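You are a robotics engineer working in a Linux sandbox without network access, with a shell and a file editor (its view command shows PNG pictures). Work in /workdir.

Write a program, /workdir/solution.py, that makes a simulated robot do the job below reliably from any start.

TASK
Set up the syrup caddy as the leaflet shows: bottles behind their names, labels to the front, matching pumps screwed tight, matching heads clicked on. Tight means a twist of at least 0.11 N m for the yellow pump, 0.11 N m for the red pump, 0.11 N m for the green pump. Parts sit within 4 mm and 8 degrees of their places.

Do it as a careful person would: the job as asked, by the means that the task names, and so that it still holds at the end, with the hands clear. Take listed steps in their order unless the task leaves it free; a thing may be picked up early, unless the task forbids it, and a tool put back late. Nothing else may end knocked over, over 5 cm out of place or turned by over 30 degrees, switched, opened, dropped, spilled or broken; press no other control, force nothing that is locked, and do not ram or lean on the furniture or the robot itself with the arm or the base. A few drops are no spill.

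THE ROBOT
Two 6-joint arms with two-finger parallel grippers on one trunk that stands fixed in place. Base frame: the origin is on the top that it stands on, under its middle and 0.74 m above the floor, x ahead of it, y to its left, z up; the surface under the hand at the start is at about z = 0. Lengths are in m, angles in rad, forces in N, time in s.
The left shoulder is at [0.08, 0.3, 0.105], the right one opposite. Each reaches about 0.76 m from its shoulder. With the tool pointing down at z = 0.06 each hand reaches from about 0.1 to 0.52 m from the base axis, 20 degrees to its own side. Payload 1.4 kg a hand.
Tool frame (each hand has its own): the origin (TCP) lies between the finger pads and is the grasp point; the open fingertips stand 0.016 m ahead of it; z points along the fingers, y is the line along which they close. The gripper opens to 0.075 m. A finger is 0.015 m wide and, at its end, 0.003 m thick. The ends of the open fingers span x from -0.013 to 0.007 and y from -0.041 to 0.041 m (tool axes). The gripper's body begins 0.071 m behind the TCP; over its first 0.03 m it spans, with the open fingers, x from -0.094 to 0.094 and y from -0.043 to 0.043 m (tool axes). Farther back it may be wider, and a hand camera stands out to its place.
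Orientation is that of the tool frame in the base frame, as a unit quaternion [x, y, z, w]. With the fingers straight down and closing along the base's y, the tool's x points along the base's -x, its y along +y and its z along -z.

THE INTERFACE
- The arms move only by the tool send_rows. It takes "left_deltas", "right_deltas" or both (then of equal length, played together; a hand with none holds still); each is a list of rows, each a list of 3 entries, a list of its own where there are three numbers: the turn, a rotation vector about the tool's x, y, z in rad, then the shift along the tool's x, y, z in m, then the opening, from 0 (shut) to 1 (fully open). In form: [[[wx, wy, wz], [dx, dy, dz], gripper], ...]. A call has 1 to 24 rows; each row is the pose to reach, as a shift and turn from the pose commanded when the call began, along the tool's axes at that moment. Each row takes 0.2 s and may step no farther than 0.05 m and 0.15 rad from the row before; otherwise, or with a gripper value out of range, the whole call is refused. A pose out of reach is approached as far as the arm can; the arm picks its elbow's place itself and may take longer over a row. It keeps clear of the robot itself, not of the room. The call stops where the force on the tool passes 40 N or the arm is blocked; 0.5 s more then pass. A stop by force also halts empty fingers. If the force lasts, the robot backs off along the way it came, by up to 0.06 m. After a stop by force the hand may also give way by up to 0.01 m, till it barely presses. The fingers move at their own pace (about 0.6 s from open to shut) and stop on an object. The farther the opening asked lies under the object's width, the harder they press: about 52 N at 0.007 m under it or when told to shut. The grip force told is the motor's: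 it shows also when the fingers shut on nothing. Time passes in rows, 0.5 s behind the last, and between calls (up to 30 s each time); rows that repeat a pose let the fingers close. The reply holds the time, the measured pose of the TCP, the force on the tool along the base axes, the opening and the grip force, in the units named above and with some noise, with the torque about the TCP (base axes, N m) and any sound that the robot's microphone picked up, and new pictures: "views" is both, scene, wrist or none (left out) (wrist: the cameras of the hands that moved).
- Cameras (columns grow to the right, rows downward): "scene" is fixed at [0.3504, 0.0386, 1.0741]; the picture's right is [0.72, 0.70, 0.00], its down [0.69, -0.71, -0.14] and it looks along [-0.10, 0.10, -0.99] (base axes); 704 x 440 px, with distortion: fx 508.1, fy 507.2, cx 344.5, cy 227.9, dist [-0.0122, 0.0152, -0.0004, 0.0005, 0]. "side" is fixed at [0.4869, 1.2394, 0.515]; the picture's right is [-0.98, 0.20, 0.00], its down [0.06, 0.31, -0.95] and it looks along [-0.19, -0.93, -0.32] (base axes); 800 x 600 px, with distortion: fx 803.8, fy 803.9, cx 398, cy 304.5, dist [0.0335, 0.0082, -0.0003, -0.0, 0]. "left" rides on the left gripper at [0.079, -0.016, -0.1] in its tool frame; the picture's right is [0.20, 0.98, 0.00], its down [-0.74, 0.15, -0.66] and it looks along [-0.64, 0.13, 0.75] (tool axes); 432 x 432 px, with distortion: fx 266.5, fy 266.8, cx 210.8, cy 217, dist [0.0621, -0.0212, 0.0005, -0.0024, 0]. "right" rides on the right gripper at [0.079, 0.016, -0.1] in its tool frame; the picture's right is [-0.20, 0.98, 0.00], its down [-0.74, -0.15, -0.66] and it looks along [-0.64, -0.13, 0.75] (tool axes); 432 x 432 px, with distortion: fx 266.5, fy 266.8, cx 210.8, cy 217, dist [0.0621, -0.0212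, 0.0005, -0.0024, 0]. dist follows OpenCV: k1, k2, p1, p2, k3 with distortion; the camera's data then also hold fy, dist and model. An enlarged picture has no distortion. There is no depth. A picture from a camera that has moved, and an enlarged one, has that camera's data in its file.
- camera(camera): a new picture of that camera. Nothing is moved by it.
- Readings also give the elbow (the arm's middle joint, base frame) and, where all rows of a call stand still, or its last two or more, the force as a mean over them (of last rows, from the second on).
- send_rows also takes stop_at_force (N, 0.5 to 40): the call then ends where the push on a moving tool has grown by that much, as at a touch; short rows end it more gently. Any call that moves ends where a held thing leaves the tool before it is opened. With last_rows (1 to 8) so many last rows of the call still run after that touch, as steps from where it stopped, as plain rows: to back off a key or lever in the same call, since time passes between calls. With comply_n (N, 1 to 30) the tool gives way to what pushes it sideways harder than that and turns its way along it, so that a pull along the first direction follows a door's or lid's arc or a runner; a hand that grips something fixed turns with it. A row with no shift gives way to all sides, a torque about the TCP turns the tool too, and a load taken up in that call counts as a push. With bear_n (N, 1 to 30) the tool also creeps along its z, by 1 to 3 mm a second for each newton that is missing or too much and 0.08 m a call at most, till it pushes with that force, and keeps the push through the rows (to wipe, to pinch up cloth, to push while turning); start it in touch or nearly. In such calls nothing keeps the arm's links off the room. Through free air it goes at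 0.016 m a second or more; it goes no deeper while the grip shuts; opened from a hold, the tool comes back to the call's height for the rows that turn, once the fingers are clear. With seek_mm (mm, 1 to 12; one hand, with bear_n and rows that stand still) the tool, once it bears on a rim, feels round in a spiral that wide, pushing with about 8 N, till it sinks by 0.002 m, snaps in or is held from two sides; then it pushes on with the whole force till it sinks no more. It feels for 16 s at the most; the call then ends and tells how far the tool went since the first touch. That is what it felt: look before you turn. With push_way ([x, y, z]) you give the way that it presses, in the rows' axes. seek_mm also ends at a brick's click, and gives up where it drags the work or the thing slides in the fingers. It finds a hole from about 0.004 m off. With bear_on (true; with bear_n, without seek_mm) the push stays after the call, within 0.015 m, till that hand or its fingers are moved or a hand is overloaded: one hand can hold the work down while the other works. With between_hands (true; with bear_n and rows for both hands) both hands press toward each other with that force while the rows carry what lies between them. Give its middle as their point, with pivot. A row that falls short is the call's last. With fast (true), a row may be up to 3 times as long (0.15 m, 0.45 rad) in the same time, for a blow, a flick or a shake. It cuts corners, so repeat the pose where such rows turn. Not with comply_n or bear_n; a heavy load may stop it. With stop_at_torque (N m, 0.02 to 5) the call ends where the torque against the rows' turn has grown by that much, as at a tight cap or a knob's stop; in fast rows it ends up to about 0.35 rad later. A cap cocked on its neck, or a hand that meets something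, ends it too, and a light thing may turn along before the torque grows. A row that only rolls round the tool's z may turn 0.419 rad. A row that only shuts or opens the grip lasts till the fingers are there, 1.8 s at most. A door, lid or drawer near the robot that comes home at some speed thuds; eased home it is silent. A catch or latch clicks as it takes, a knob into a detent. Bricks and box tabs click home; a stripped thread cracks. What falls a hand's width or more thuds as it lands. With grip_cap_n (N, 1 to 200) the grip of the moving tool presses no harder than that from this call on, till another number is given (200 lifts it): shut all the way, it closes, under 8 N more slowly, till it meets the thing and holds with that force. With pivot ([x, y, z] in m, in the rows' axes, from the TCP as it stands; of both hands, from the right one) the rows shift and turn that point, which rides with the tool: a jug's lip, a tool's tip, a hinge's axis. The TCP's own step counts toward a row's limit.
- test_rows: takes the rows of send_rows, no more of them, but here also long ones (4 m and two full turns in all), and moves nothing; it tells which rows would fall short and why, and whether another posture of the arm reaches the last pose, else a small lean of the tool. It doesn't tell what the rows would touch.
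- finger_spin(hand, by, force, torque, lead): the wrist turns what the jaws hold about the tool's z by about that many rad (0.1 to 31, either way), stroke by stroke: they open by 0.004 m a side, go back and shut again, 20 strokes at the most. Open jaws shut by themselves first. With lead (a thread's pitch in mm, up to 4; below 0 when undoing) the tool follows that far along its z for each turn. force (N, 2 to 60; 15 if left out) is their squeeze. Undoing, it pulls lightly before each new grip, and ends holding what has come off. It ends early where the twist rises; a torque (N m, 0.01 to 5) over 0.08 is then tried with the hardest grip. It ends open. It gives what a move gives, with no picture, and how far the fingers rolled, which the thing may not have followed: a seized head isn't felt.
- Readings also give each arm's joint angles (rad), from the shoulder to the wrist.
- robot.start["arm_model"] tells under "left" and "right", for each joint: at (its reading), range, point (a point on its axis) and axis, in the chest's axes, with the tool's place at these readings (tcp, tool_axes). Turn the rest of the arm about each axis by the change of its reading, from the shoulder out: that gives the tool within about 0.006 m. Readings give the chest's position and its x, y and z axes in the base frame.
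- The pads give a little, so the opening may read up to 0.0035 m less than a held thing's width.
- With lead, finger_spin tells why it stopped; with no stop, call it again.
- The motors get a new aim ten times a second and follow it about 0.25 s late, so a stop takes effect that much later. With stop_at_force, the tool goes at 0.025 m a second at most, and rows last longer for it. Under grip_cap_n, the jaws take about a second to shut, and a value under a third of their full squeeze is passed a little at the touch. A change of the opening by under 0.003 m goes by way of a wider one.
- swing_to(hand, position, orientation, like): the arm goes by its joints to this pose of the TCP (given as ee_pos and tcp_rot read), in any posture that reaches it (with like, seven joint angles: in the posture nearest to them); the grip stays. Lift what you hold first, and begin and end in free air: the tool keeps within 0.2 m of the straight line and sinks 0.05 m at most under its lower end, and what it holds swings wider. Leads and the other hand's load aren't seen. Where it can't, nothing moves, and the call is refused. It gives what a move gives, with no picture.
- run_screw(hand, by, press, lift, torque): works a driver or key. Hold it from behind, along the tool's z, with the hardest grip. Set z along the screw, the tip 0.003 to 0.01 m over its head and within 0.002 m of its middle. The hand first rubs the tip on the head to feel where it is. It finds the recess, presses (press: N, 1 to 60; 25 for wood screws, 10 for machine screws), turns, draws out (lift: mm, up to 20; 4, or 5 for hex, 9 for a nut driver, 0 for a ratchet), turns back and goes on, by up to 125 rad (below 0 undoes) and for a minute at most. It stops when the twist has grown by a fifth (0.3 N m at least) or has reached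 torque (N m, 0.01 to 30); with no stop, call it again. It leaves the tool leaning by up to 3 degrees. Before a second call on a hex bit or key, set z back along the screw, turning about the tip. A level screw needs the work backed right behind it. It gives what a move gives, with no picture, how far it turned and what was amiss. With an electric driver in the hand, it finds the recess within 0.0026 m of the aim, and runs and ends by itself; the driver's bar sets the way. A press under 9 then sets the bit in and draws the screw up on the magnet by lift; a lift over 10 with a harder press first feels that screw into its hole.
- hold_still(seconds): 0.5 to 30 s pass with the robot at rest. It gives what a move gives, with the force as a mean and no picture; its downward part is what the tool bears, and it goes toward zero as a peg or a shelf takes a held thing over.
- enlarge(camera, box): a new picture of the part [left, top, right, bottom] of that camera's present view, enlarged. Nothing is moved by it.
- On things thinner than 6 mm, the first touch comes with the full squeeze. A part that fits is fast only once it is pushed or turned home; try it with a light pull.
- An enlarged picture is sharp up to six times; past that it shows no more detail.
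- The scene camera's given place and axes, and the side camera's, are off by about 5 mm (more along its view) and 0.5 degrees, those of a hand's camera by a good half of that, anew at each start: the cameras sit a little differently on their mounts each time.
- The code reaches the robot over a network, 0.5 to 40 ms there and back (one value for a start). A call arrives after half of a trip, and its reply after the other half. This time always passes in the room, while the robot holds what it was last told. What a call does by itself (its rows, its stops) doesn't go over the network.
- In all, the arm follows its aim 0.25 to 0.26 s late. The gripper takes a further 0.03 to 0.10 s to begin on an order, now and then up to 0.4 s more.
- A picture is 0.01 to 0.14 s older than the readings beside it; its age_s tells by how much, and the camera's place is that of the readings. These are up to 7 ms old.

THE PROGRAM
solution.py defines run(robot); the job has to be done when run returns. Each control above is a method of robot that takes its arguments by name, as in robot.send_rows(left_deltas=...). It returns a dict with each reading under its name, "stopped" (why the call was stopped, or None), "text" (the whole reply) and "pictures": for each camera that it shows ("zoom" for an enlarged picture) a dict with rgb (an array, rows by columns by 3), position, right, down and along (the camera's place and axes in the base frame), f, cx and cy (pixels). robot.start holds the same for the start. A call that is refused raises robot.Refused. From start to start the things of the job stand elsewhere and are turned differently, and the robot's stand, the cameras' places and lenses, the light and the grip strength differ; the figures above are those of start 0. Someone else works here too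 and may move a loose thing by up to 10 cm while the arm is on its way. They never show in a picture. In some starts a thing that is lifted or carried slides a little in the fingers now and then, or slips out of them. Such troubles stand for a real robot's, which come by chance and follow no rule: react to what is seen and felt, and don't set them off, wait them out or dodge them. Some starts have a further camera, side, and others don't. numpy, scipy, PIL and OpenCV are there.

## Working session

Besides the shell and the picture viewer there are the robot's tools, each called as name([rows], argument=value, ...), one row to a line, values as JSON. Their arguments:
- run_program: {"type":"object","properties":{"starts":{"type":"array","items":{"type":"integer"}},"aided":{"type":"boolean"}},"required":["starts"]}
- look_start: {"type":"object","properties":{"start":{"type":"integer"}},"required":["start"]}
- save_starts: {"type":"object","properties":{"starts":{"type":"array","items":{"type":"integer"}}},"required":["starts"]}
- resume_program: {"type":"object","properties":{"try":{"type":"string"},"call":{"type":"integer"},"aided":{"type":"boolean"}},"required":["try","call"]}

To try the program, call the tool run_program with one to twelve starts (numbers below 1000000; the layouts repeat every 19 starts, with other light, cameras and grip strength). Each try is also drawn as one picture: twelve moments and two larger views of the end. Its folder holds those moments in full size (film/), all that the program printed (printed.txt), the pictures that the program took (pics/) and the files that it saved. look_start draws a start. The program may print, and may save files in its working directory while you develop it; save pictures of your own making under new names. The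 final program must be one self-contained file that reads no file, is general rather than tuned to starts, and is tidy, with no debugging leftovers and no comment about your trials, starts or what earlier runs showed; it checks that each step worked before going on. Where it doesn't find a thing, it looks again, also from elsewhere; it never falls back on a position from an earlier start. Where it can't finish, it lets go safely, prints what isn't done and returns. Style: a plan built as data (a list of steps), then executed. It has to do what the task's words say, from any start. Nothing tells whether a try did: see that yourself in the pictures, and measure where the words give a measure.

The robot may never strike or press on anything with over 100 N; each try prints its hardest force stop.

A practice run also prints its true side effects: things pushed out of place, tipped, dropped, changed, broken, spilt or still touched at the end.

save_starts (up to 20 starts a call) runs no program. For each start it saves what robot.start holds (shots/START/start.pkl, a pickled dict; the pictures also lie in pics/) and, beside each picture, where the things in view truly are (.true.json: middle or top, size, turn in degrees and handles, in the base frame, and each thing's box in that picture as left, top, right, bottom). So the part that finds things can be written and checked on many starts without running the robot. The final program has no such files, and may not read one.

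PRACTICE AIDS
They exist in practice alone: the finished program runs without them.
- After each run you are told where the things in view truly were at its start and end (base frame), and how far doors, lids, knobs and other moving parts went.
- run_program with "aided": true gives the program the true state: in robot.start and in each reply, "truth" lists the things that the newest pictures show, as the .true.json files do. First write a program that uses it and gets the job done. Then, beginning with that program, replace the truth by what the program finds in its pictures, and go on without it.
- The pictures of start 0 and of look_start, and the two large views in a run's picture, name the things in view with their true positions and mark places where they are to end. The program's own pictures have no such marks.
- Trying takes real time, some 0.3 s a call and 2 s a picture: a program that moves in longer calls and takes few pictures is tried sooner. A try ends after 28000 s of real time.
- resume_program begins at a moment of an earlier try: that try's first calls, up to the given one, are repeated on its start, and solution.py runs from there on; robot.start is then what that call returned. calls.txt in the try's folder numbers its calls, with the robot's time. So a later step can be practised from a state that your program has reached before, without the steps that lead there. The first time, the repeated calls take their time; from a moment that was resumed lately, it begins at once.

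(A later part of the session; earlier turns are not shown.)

View /workdir/dev/sc0.png

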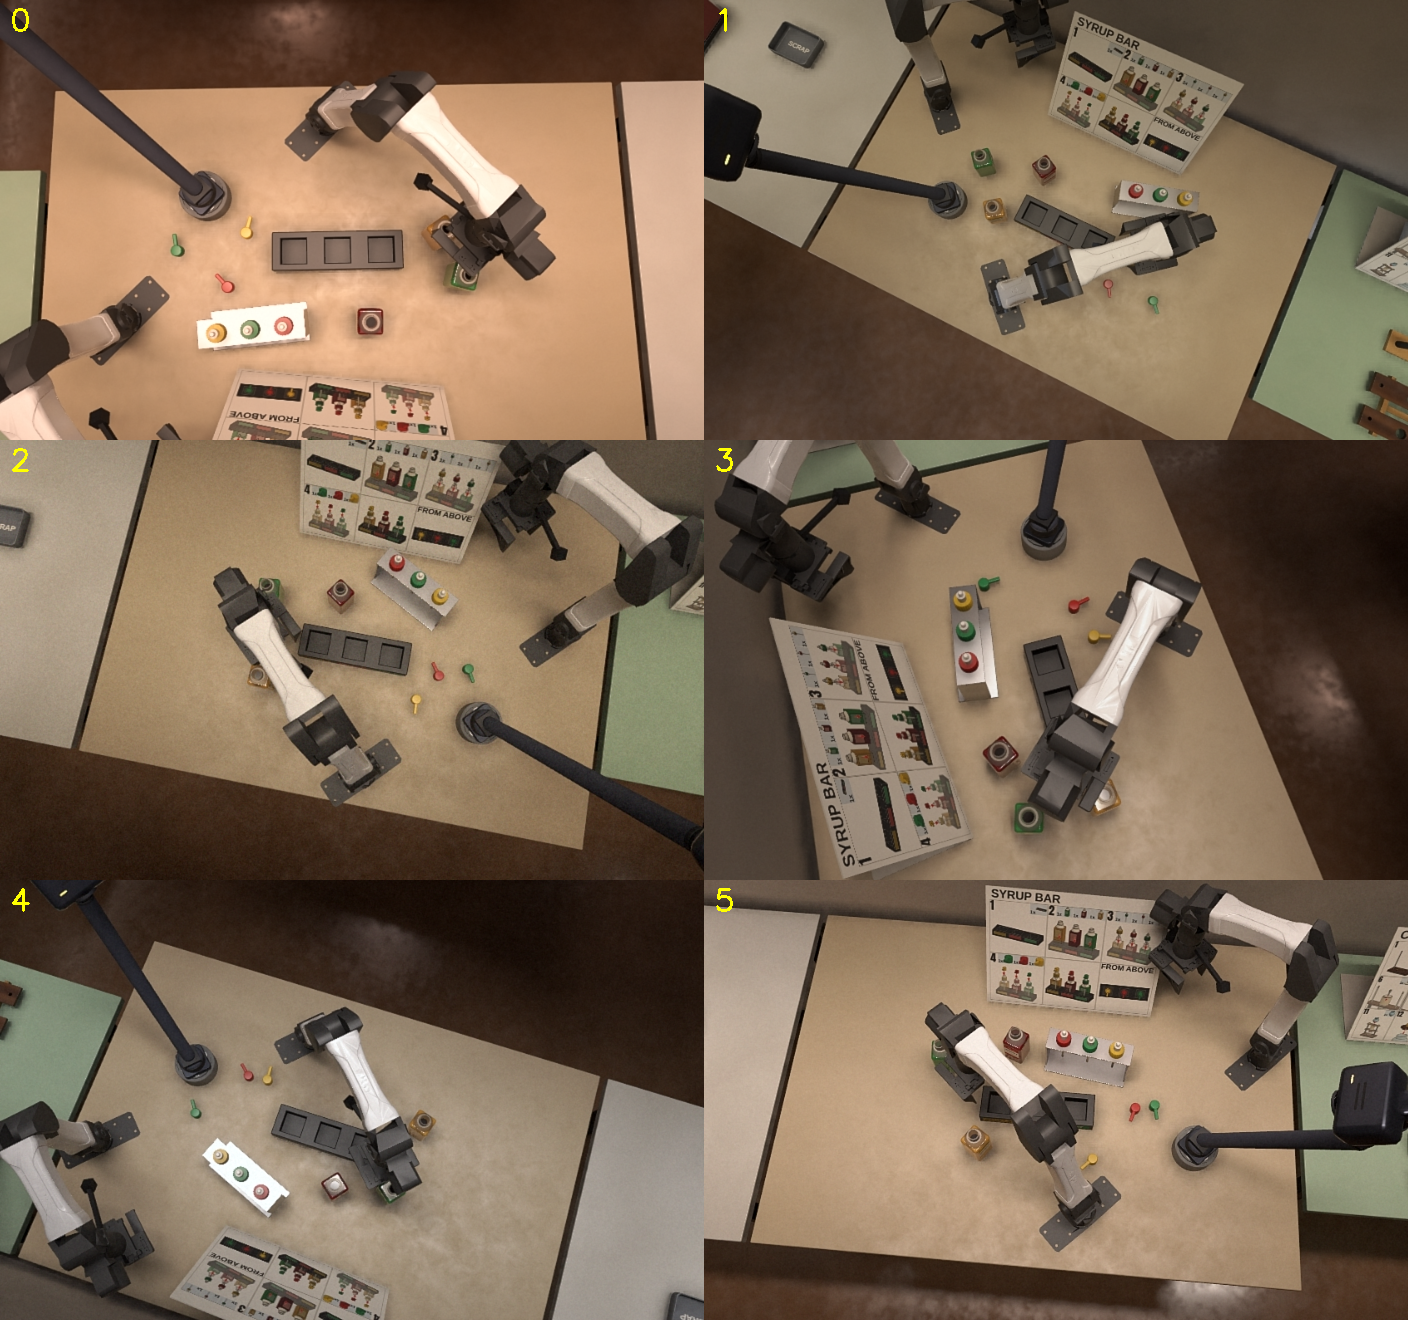

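View /workdir/dev/sd0.png

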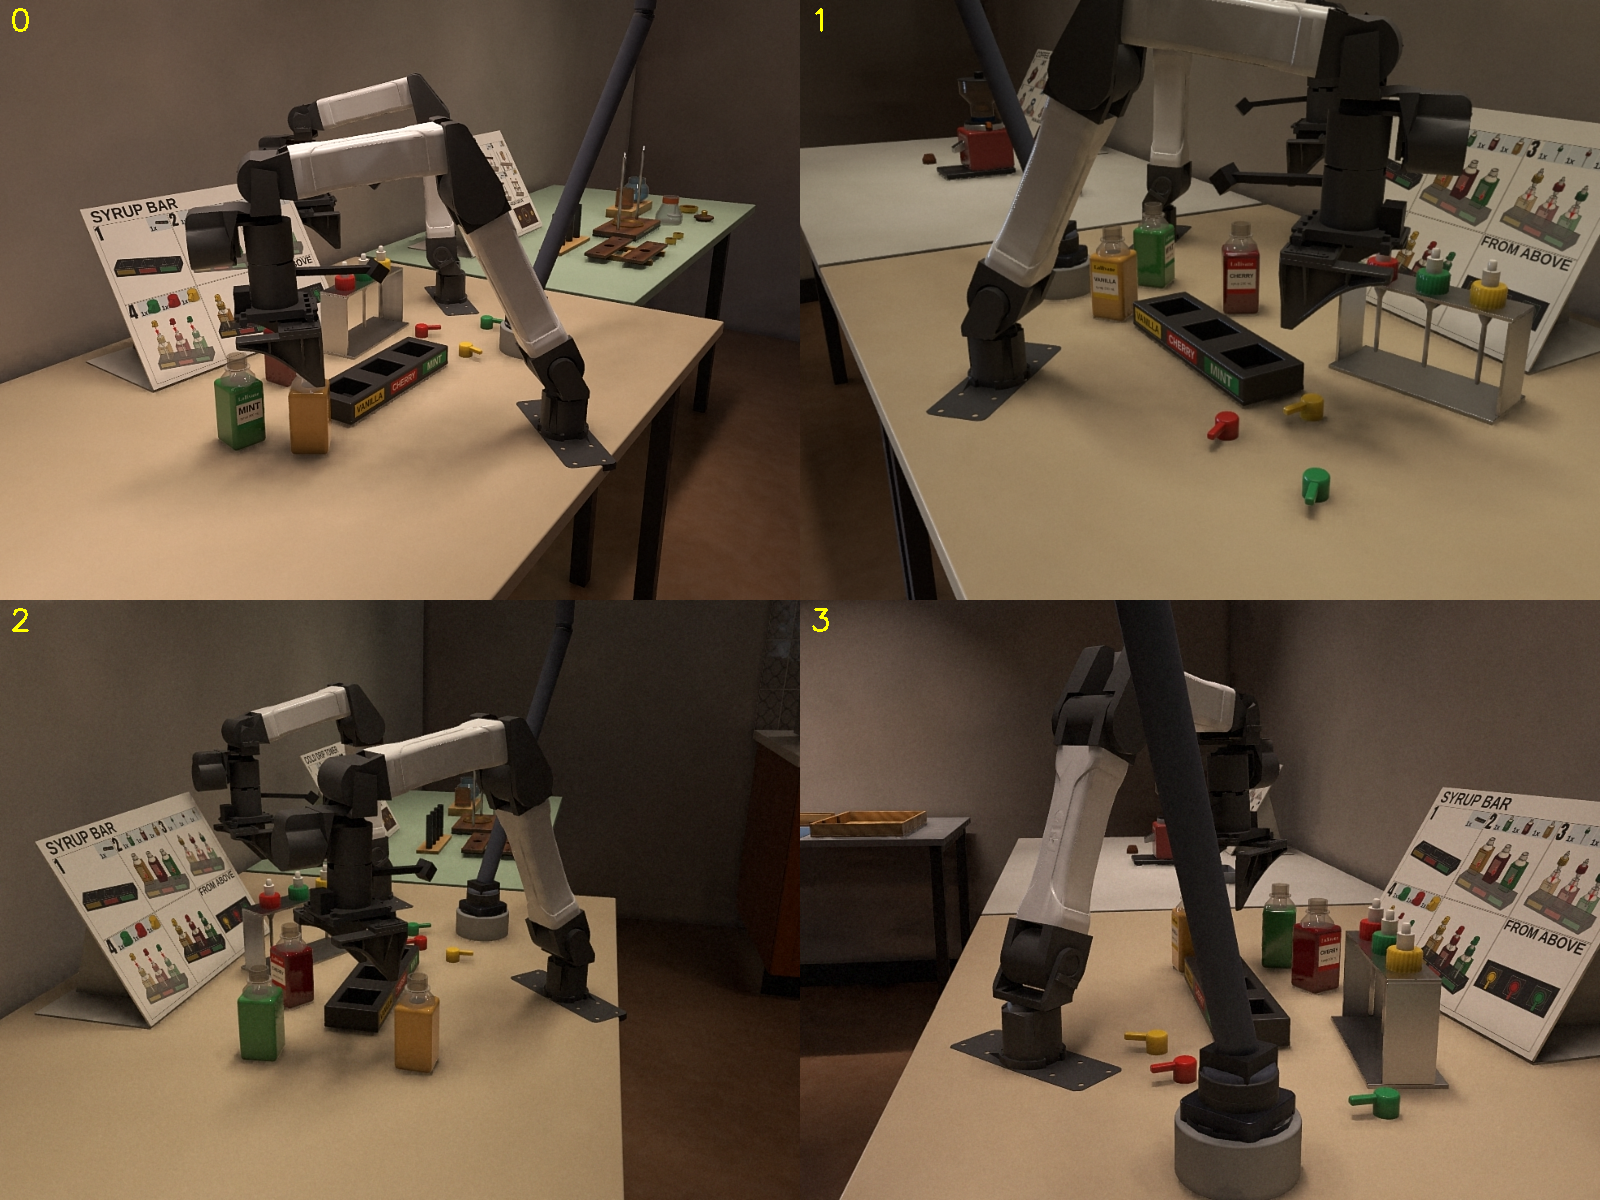

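View /workdir/dev/sc1.png

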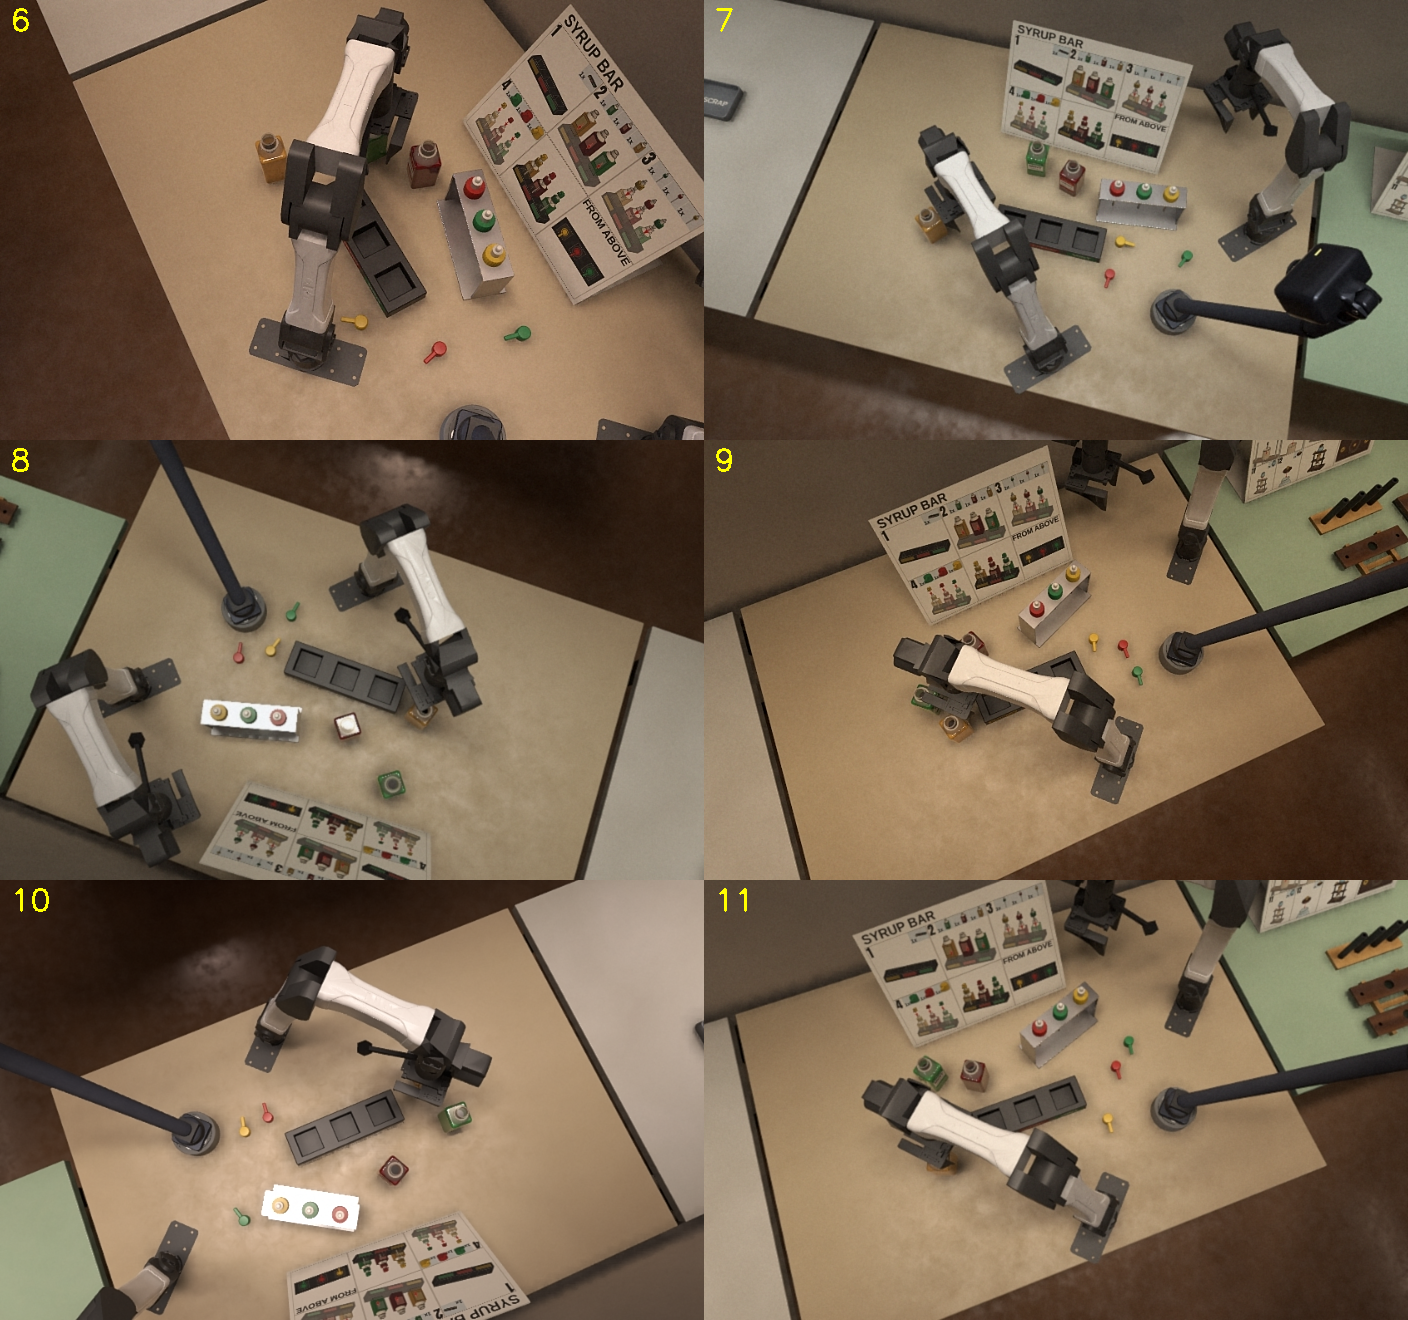

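View /workdir/dev/sc2.png

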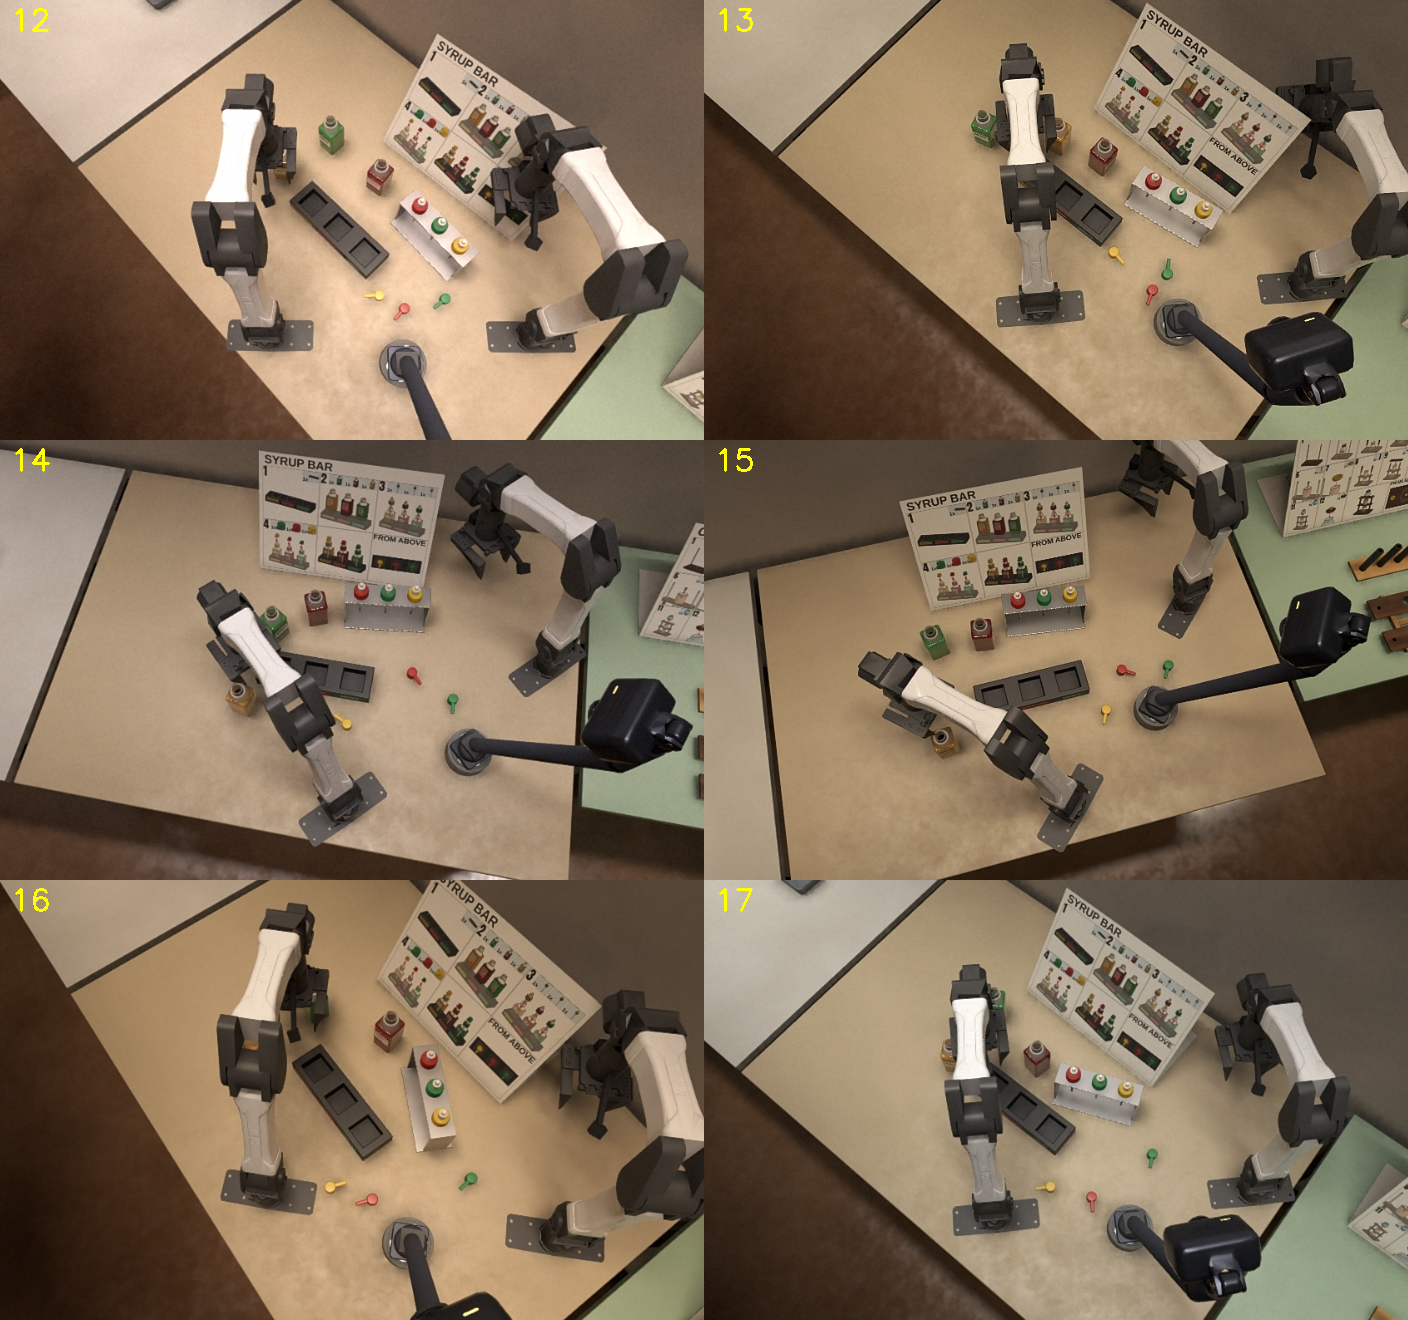

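```bash
cd /workdir; cat > solution.py <<'E'
import numpy as np, pickle
from PIL import Image
def run(robot):
    print([m for m in dir(robot) if not m.startswith('_')])
    for i,(c,b) in enumerate([('scene',[335,5,545,180]),('side',[420,230,760,450]),('side',[270,190,480,340]),('side',[510,230,740,430]),('side',[380,370,560,520]),('side',[640,90,800,380])]):
        r=robot.enlarge(camera=c,box=b)
        z=r['pictures']['zoom']
        print({k:(v.shape if k=='rgb' else v) for k,v in z.items()}, list(r))
        Image.fromarray(z['rgb']).save(f'z{i}.png')
    print(robot.start.get('truth'))
    r=robot.hold_still(seconds=1)
    print(r)
E
```

```text
(no output)
```

run_program(starts=[1], aided=true)

```text
start 1: the program ran to its end; ended at 3 s after 7 calls; force stops 0; side effects: none; picture: runs/002_start1/film.png
truly, at the start (base frame, m): small vanilla bottle middle [0.118, -0.078, 0.062], turned -7.0 degrees; small cherry bottle middle [0.279, -0.014, 0.062], turned 17.0 degrees; small mint bottle middle [0.129, 0.062, 0.062], turned 86.0 degrees; yellow pump middle [0.583, -0.22, 0.089], turned -28.0 degrees; yellow pump head middle [0.41, -0.309, 0.011], turned -41.0 degrees; red pump middle [0.474, -0.161, 0.089], turned -28.0 degrees; red pump head middle [0.34, -0.372, 0.011], turned -14.0 degrees; green pump middle [0.528, -0.19, 0.089], turned -28.0 degrees; green pump head middle [0.44, -0.454, 0.011], turned -2.0 degrees; pump stand middle [0.528, -0.19, 0.056], turned -28.0 degrees; syrup caddy middle [0.279, -0.18, 0.018], turned -45.0 degrees; syrup leaflet middle [0.562, 0.076, 0.133], turned -45.0 degrees
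truly, at the end (base frame, m): small vanilla bottle middle [0.118, -0.078, 0.062], turned -7.0 degrees; small cherry bottle middle [0.279, -0.014, 0.062], turned 17.0 degrees; small mint bottle middle [0.129, 0.062, 0.062], turned 86.0 degrees; yellow pump middle [0.583, -0.22, 0.089], turned -28.0 degrees; yellow pump head middle [0.41, -0.309, 0.011], turned -41.0 degrees; red pump middle [0.474, -0.161, 0.089], turned -28.0 degrees; red pump head middle [0.34, -0.372, 0.011], turned -14.0 degrees; green pump middle [0.528, -0.19, 0.089], turned -28.0 degrees; green pump head middle [0.44, -0.454, 0.011], turned -2.0 degrees; pump stand middle [0.528, -0.19, 0.056], turned -28.0 degrees; syrup caddy middle [0.279, -0.18, 0.018], turned -45.0 degrees; syrup leaflet middle [0.562, 0.076, 0.133], turned -45.0 degrees
eft_force': [0.3, -0.5, -0.4], 'left_mean force': [-0.11, 0.09, -0.06], 'left_wrist_torque': [0.01, -0.02, -0.01], 'left_opening': 0.075, 'left_finger_force': 0.0, 'left_joint angles': [0.01, 0.066, 0.0, 1.721, 1.361, 1.564, 0.01], 'left_elbow': [0.0981, 0.3, 0.3679], 'right_ee_pos': [0.3977, -0.2956, 0.1244], 'right_tcp_rot': [-0.008, 1.0, 0.004, -0.006], 'right_force': [0.3, 0.9, -0.3], 'right_mean force': [-0.27, 0.02, -0.01], 'right_wrist_torque': [-0.05, -0.01, 0.03], 'right_opening': 0.075, 'right_finger_force': 0.1, 'right_joint angles': [0.01, 0.443, 0.0, 1.286, 1.426, 1.562, -0.005], 'right_elbow': [0.1931, -0.2992, 0.3429], 'chest position': [0.0, -0.0, 0.1051], 'chest axes': [[1.0, 0.0, 0.0], [0.0, 1.0, 0.0], [0.0, 0.0, 1.0]], 'truth': [{'name': 'small vanilla bottle', 'centre': [0.118, -0.078, 0.062], 'size': [0.05, 0.05, 0.124], 'yaw': -7.0, 'tilt': 0, 'foot_top_z': [0.0, 0.124]}, {'name': 'small cherry bottle', 'centre': [0.279, -0.014, 0.062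], 'size': [0.05, 0.05, 0.124], 'yaw': 17.0, 'tilt': 0, 'foot_top_z': [0.0, 0.124]}, {'name': 'small mint bottle', 'centre': [0.129, 0.062, 0.062], 'size': [0.05, 0.05, 0.124], 'yaw': 86.0, 'tilt': 0, 'foot_top_z': [0.0, 0.124]}, {'name': 'yellow pump', 'centre': [0.583, -0.22, 0.089], 'size': [0.035, 0.035, 0.138], 'yaw': -28.0, 'tilt': 0, 'foot_top_z': [0.02, 0.158]}, {'name': 'yellow pump head', 'centre': [0.41, -0.309, 0.011], 'size': [0.024, 0.048, 0.021], 'yaw': -41.0, 'tilt': 0, 'foot_top_z': [0.0, 0.021]}, {'name': 'red pump', 'centre': [0.474, -0.161, 0.089], 'size': [0.035, 0.035, 0.138], 'yaw': -28.0, 'tilt': 0, 'foot_top_z': [0.02, 0.158]}, {'name': 'red pump head', 'centre': [0.34, -0.372, 0.011], 'size': [0.024, 0.048, 0.021], 'yaw': -14.0, 'tilt': 0, 'foot_top_z': [0.0, 0.021]}, {'name': 'green pump', 'centre': [0.528, -0.19, 0.089], 'size': [0.035, 0.035, 0.138], 'yaw': -28.0, 'tilt': 0, 'foot_top_z': [0.02, 0.158]}, {'name': 'green pump head', 'centre': [0.44, -0.454, 0.011], 'size': [0.024, 0.048, 0.021], 'yaw': -2.0, 'tilt': 0, 'foot_top_z': [0.0, 0.021]}, {'name': 'pump stand', 'centre': [0.528, -0.19, 0.056], 'size': [0.2, 0.08, 0.112], 'yaw': -28.0, 'tilt': 0, 'foot_top_z': [0.0, 0.112]}, {'name': 'syrup caddy', 'centre': [0.279, -0.18, 0.018], 'size': [0.27, 0.08, 0.036], 'yaw': -45.0, 'tilt': 0, 'foot_top_z': [0.0, 0.036]}, {'name': 'syrup leaflet', 'centre': [0.562, 0.076, 0.133], 'size': [0.42, 0.193, 0.265], 'yaw': -45.0, 'tilt': 0, 'foot_top_z': [0.0, 0.265]}], 'pictures': {}}
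```

```bash
cd /workdir; ls -R runs | head -60; head -c 2500 runs/002_start1/printed.txt; cat runs/002_start1/calls.txt
```

```text
runs:
002_start1

runs/002_start1:
calls.txt
film
film.png
pics
printed.txt
solution.py
z0.png
z1.png
z2.png
z3.png
z4.png
z5.png

runs/002_start1/film:
00_0s.png
01_0s.png
02_0s.png
03_0s.png
04_0s.png
05_0s.png
06_3s.png
07_3s.png
08_3s.png
09_3s.png
10_3s.png
11_3s.png

runs/002_start1/pics:
000_left.json
000_left.png
000_right.json
000_right.png
000_scene.json
000_scene.png
000_side.json
000_side.png
001_zoom.json
001_zoom.png
002_zoom.json
002_zoom.png
003_zoom.json
003_zoom.png
004_zoom.json
004_zoom.png
005_zoom.json
005_zoom.png
006_zoom.json
006_zoom.png
['Refused', 'start']
{'position': array([ 0.197 , -0.3168,  1.0986]), 'right': array([ 0.9471, -0.3208,  0.    ]), 'down': array([-0.317 , -0.9359, -0.1539]), 'along': array([ 0.0494,  0.1458, -0.9881]), 'f': 1000.2, 'cx': 111.6, 'cy': 562.2, 'age_s': 0.065, 'rgb': (442, 704, 3)} ['stopped', 'text', '2.51 times; it has an f, cx and cy of its own', 'truth', 'pictures']
{'position': array([ 0.5021, -1.0523,  0.4051]), 'right': array([0.966 , 0.2585, 0.    ]), 'down': array([ 0.0903, -0.3373, -0.937 ]), 'along': array([-0.2422,  0.9052, -0.3492]), 'f': 1905.7, 'cx': -52.3, 'cy': 216.7, 'age_s': 0.077, 'rgb': (602, 800, 3)} ['stopped', 'text', '2.37 times; it has an f, cx and cy of its own', 'truth', 'pictures']
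{'position': array([ 0.5021, -1.0523,  0.4051]), 'right': array([0.966 , 0.2585, 0.    ]), 'down': array([ 0.0903, -0.3373, -0.937 ]), 'along': array([-0.2422,  0.9052, -0.3492]), 'f': 3064.6, 'cx': 487.3, 'cy': 451.1, 'age_s': 0.082, 'rgb': (602, 800, 3)} ['stopped', 'text', '3.81 times; it has an f, cx and cy of its own', 'truth', 'pictures']
{'position': array([ 0.5021, -1.0523,  0.4051]), 'right': array([0.966 , 0.2585, 0.    ]), 'down': array([ 0.0903, -0.3373, -0.937 ]), 'along': array([-0.2422,  0.9052, -0.3492]), 'f': 2420.3, 'cx': -280.2, 'cy': 224.1, 'age_s': 0.063, 'rgb': (602, 800, 3)} ['stopped', 'text', '3.01 times; it has an f, cx and cy of its own', 'truth', 'pictures']
{'position': array([ 0.5021, -1.0523,  0.4051]), 'right': array([0.966 , 0.2585, 0.    ]), 'down': array([ 0.0903, -0.3373, -0.937 ]), 'along': array([-0.2422,  0.9052, -0.3492]), 'f': 3231.9, 'cx': 110.8, 'cy': -263.0, 'age_s': 0.078, 'rgb': (602, 800, 3)} ['stopped', 'text', '4.02 times; it has an f, cx and cy of its own', 'truth', 'pictures']
{'position': array([ 0.5021, -1.0523,  0.4051]), 'right': array([0.966 , 0.2585, 0.    ]), 'down': array([ 0.0903, -0.3373, -0.937 ]), 'along': array([-0.2422,  0.9052, -0.3492]), 'f': 1676.2, 'cx': -43.9, 'cy': 444.5, 'age_s': 0.079, 'rgb': (602, 800, 3)} ['stopped', 'text', '2.09 times; it has an f, cx and cy of its own', 'truth', 'pictures']
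[{'name': 'small vanilla bottle', 'centre': [0.118, -0.078, 0.062], 'size': [0.05, 0.05, 0.124], 'yaw': -7.0, 'tilt': 0, 'foot_top_z': [0.0, 0.124]}, {'name': 'small cherry bottle', 'centre': [0.279, -0.014, 0.062], 'size': [0.05, 0.05, 0.124], 'yaw': 17.0, 'tilt': 0, 'foot_top_z': [0.0, 0.124]}, {'name': 'small mint bottle', 'centre': [0.129, 0.062, 0.062], 'size': [0.05, 0.05, 0.124], 'y1 0.0 s enlarge
2 0.2 s enlarge
3 0.5 s enlarge
4 0.8 s enlarge
5 1.0 s enlarge
6 1.3 s enlarge
7 3.1 s hold_still
```

look_start(start=1)

```text
t: 0.0
left_ee_pos: [0.3043, 0.2959, 0.1344]
left_tcp_rot: [0.0, 1.0, -0.003, -0.003]
left_force: [0.3, 0.4, 0.0]
left_wrist_torque: [0.02, 0.02, 0.0]
left_opening: 0.075
left_finger_force: 0.0
left_joint angles: [0.01, 0.066, 0.0, 1.721, 1.361, 1.564, 0.01]
left_elbow: [0.0981, 0.3, 0.3679]
right_ee_pos: [0.3976, -0.2958, 0.1244]
right_tcp_rot: [-0.008, 1.0, 0.003, -0.007]
right_force: [-0.6, 0.6, -0.8]
right_wrist_torque: [0.01, -0.02, 0.0]
right_opening: 0.075
right_finger_force: 0.0
right_joint angles: [0.009, 0.443, 0.0, 1.286, 1.426, 1.564, -0.005]
right_elbow: [0.1931, -0.2992, 0.3429]
chest position: [0.0, -0.0, 0.1051]
chest axes: [[1.0, 0.0, 0.0], [0.0, 1.0, 0.0], [0.0, 0.0, 1.0]]
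pictures: runs/003_start1/pics/000_scene.png, runs/003_start1/pics/000_right.png, runs/003_start1/pics/000_left.png, runs/003_start1/pics/000_side.png
```

```bash
cd /workdir; cat > dev/mont.py <<'E'
import sys,cv2,numpy as np
def mont(files,out,cols=3,w=520,label=True):
    ims=[]
    for f in files:
        im=cv2.imread(f) if isinstance(f,str) else f
        im=cv2.resize(im,(w,int(round(im.shape[0]*w/im.shape[1]))),interpolation=cv2.INTER_AREA if im.shape[1]>w else cv2.INTER_CUBIC)
        if label and isinstance(f,str): cv2.putText(im,f.split('/')[-1][:-4],(4,14),0,0.5,(0,255,255),1)
        ims.append(im)
    rows=[]
    for k in range(0,len(ims),cols):
        g=ims[k:k+cols];h=max(i.shape[0] for i in g)
        g=[np.pad(i,((0,h-i.shape[0]),(0,0),(0,0))) for i in g]
        g+=[np.zeros((h,w,3),np.uint8)]*(cols-len(g))
        rows.append(np.hstack(g))
    cv2.imwrite(out,np.vstack(rows))
if __name__=='__main__':
    mont(sys.argv[4:],sys.argv[1],int(sys.argv[2]),int(sys.argv[3]))
E
python3 dev/mont.py dev/m.png 2 800 runs/002_start1/z[0-5].png
```

```text
(no output)
```

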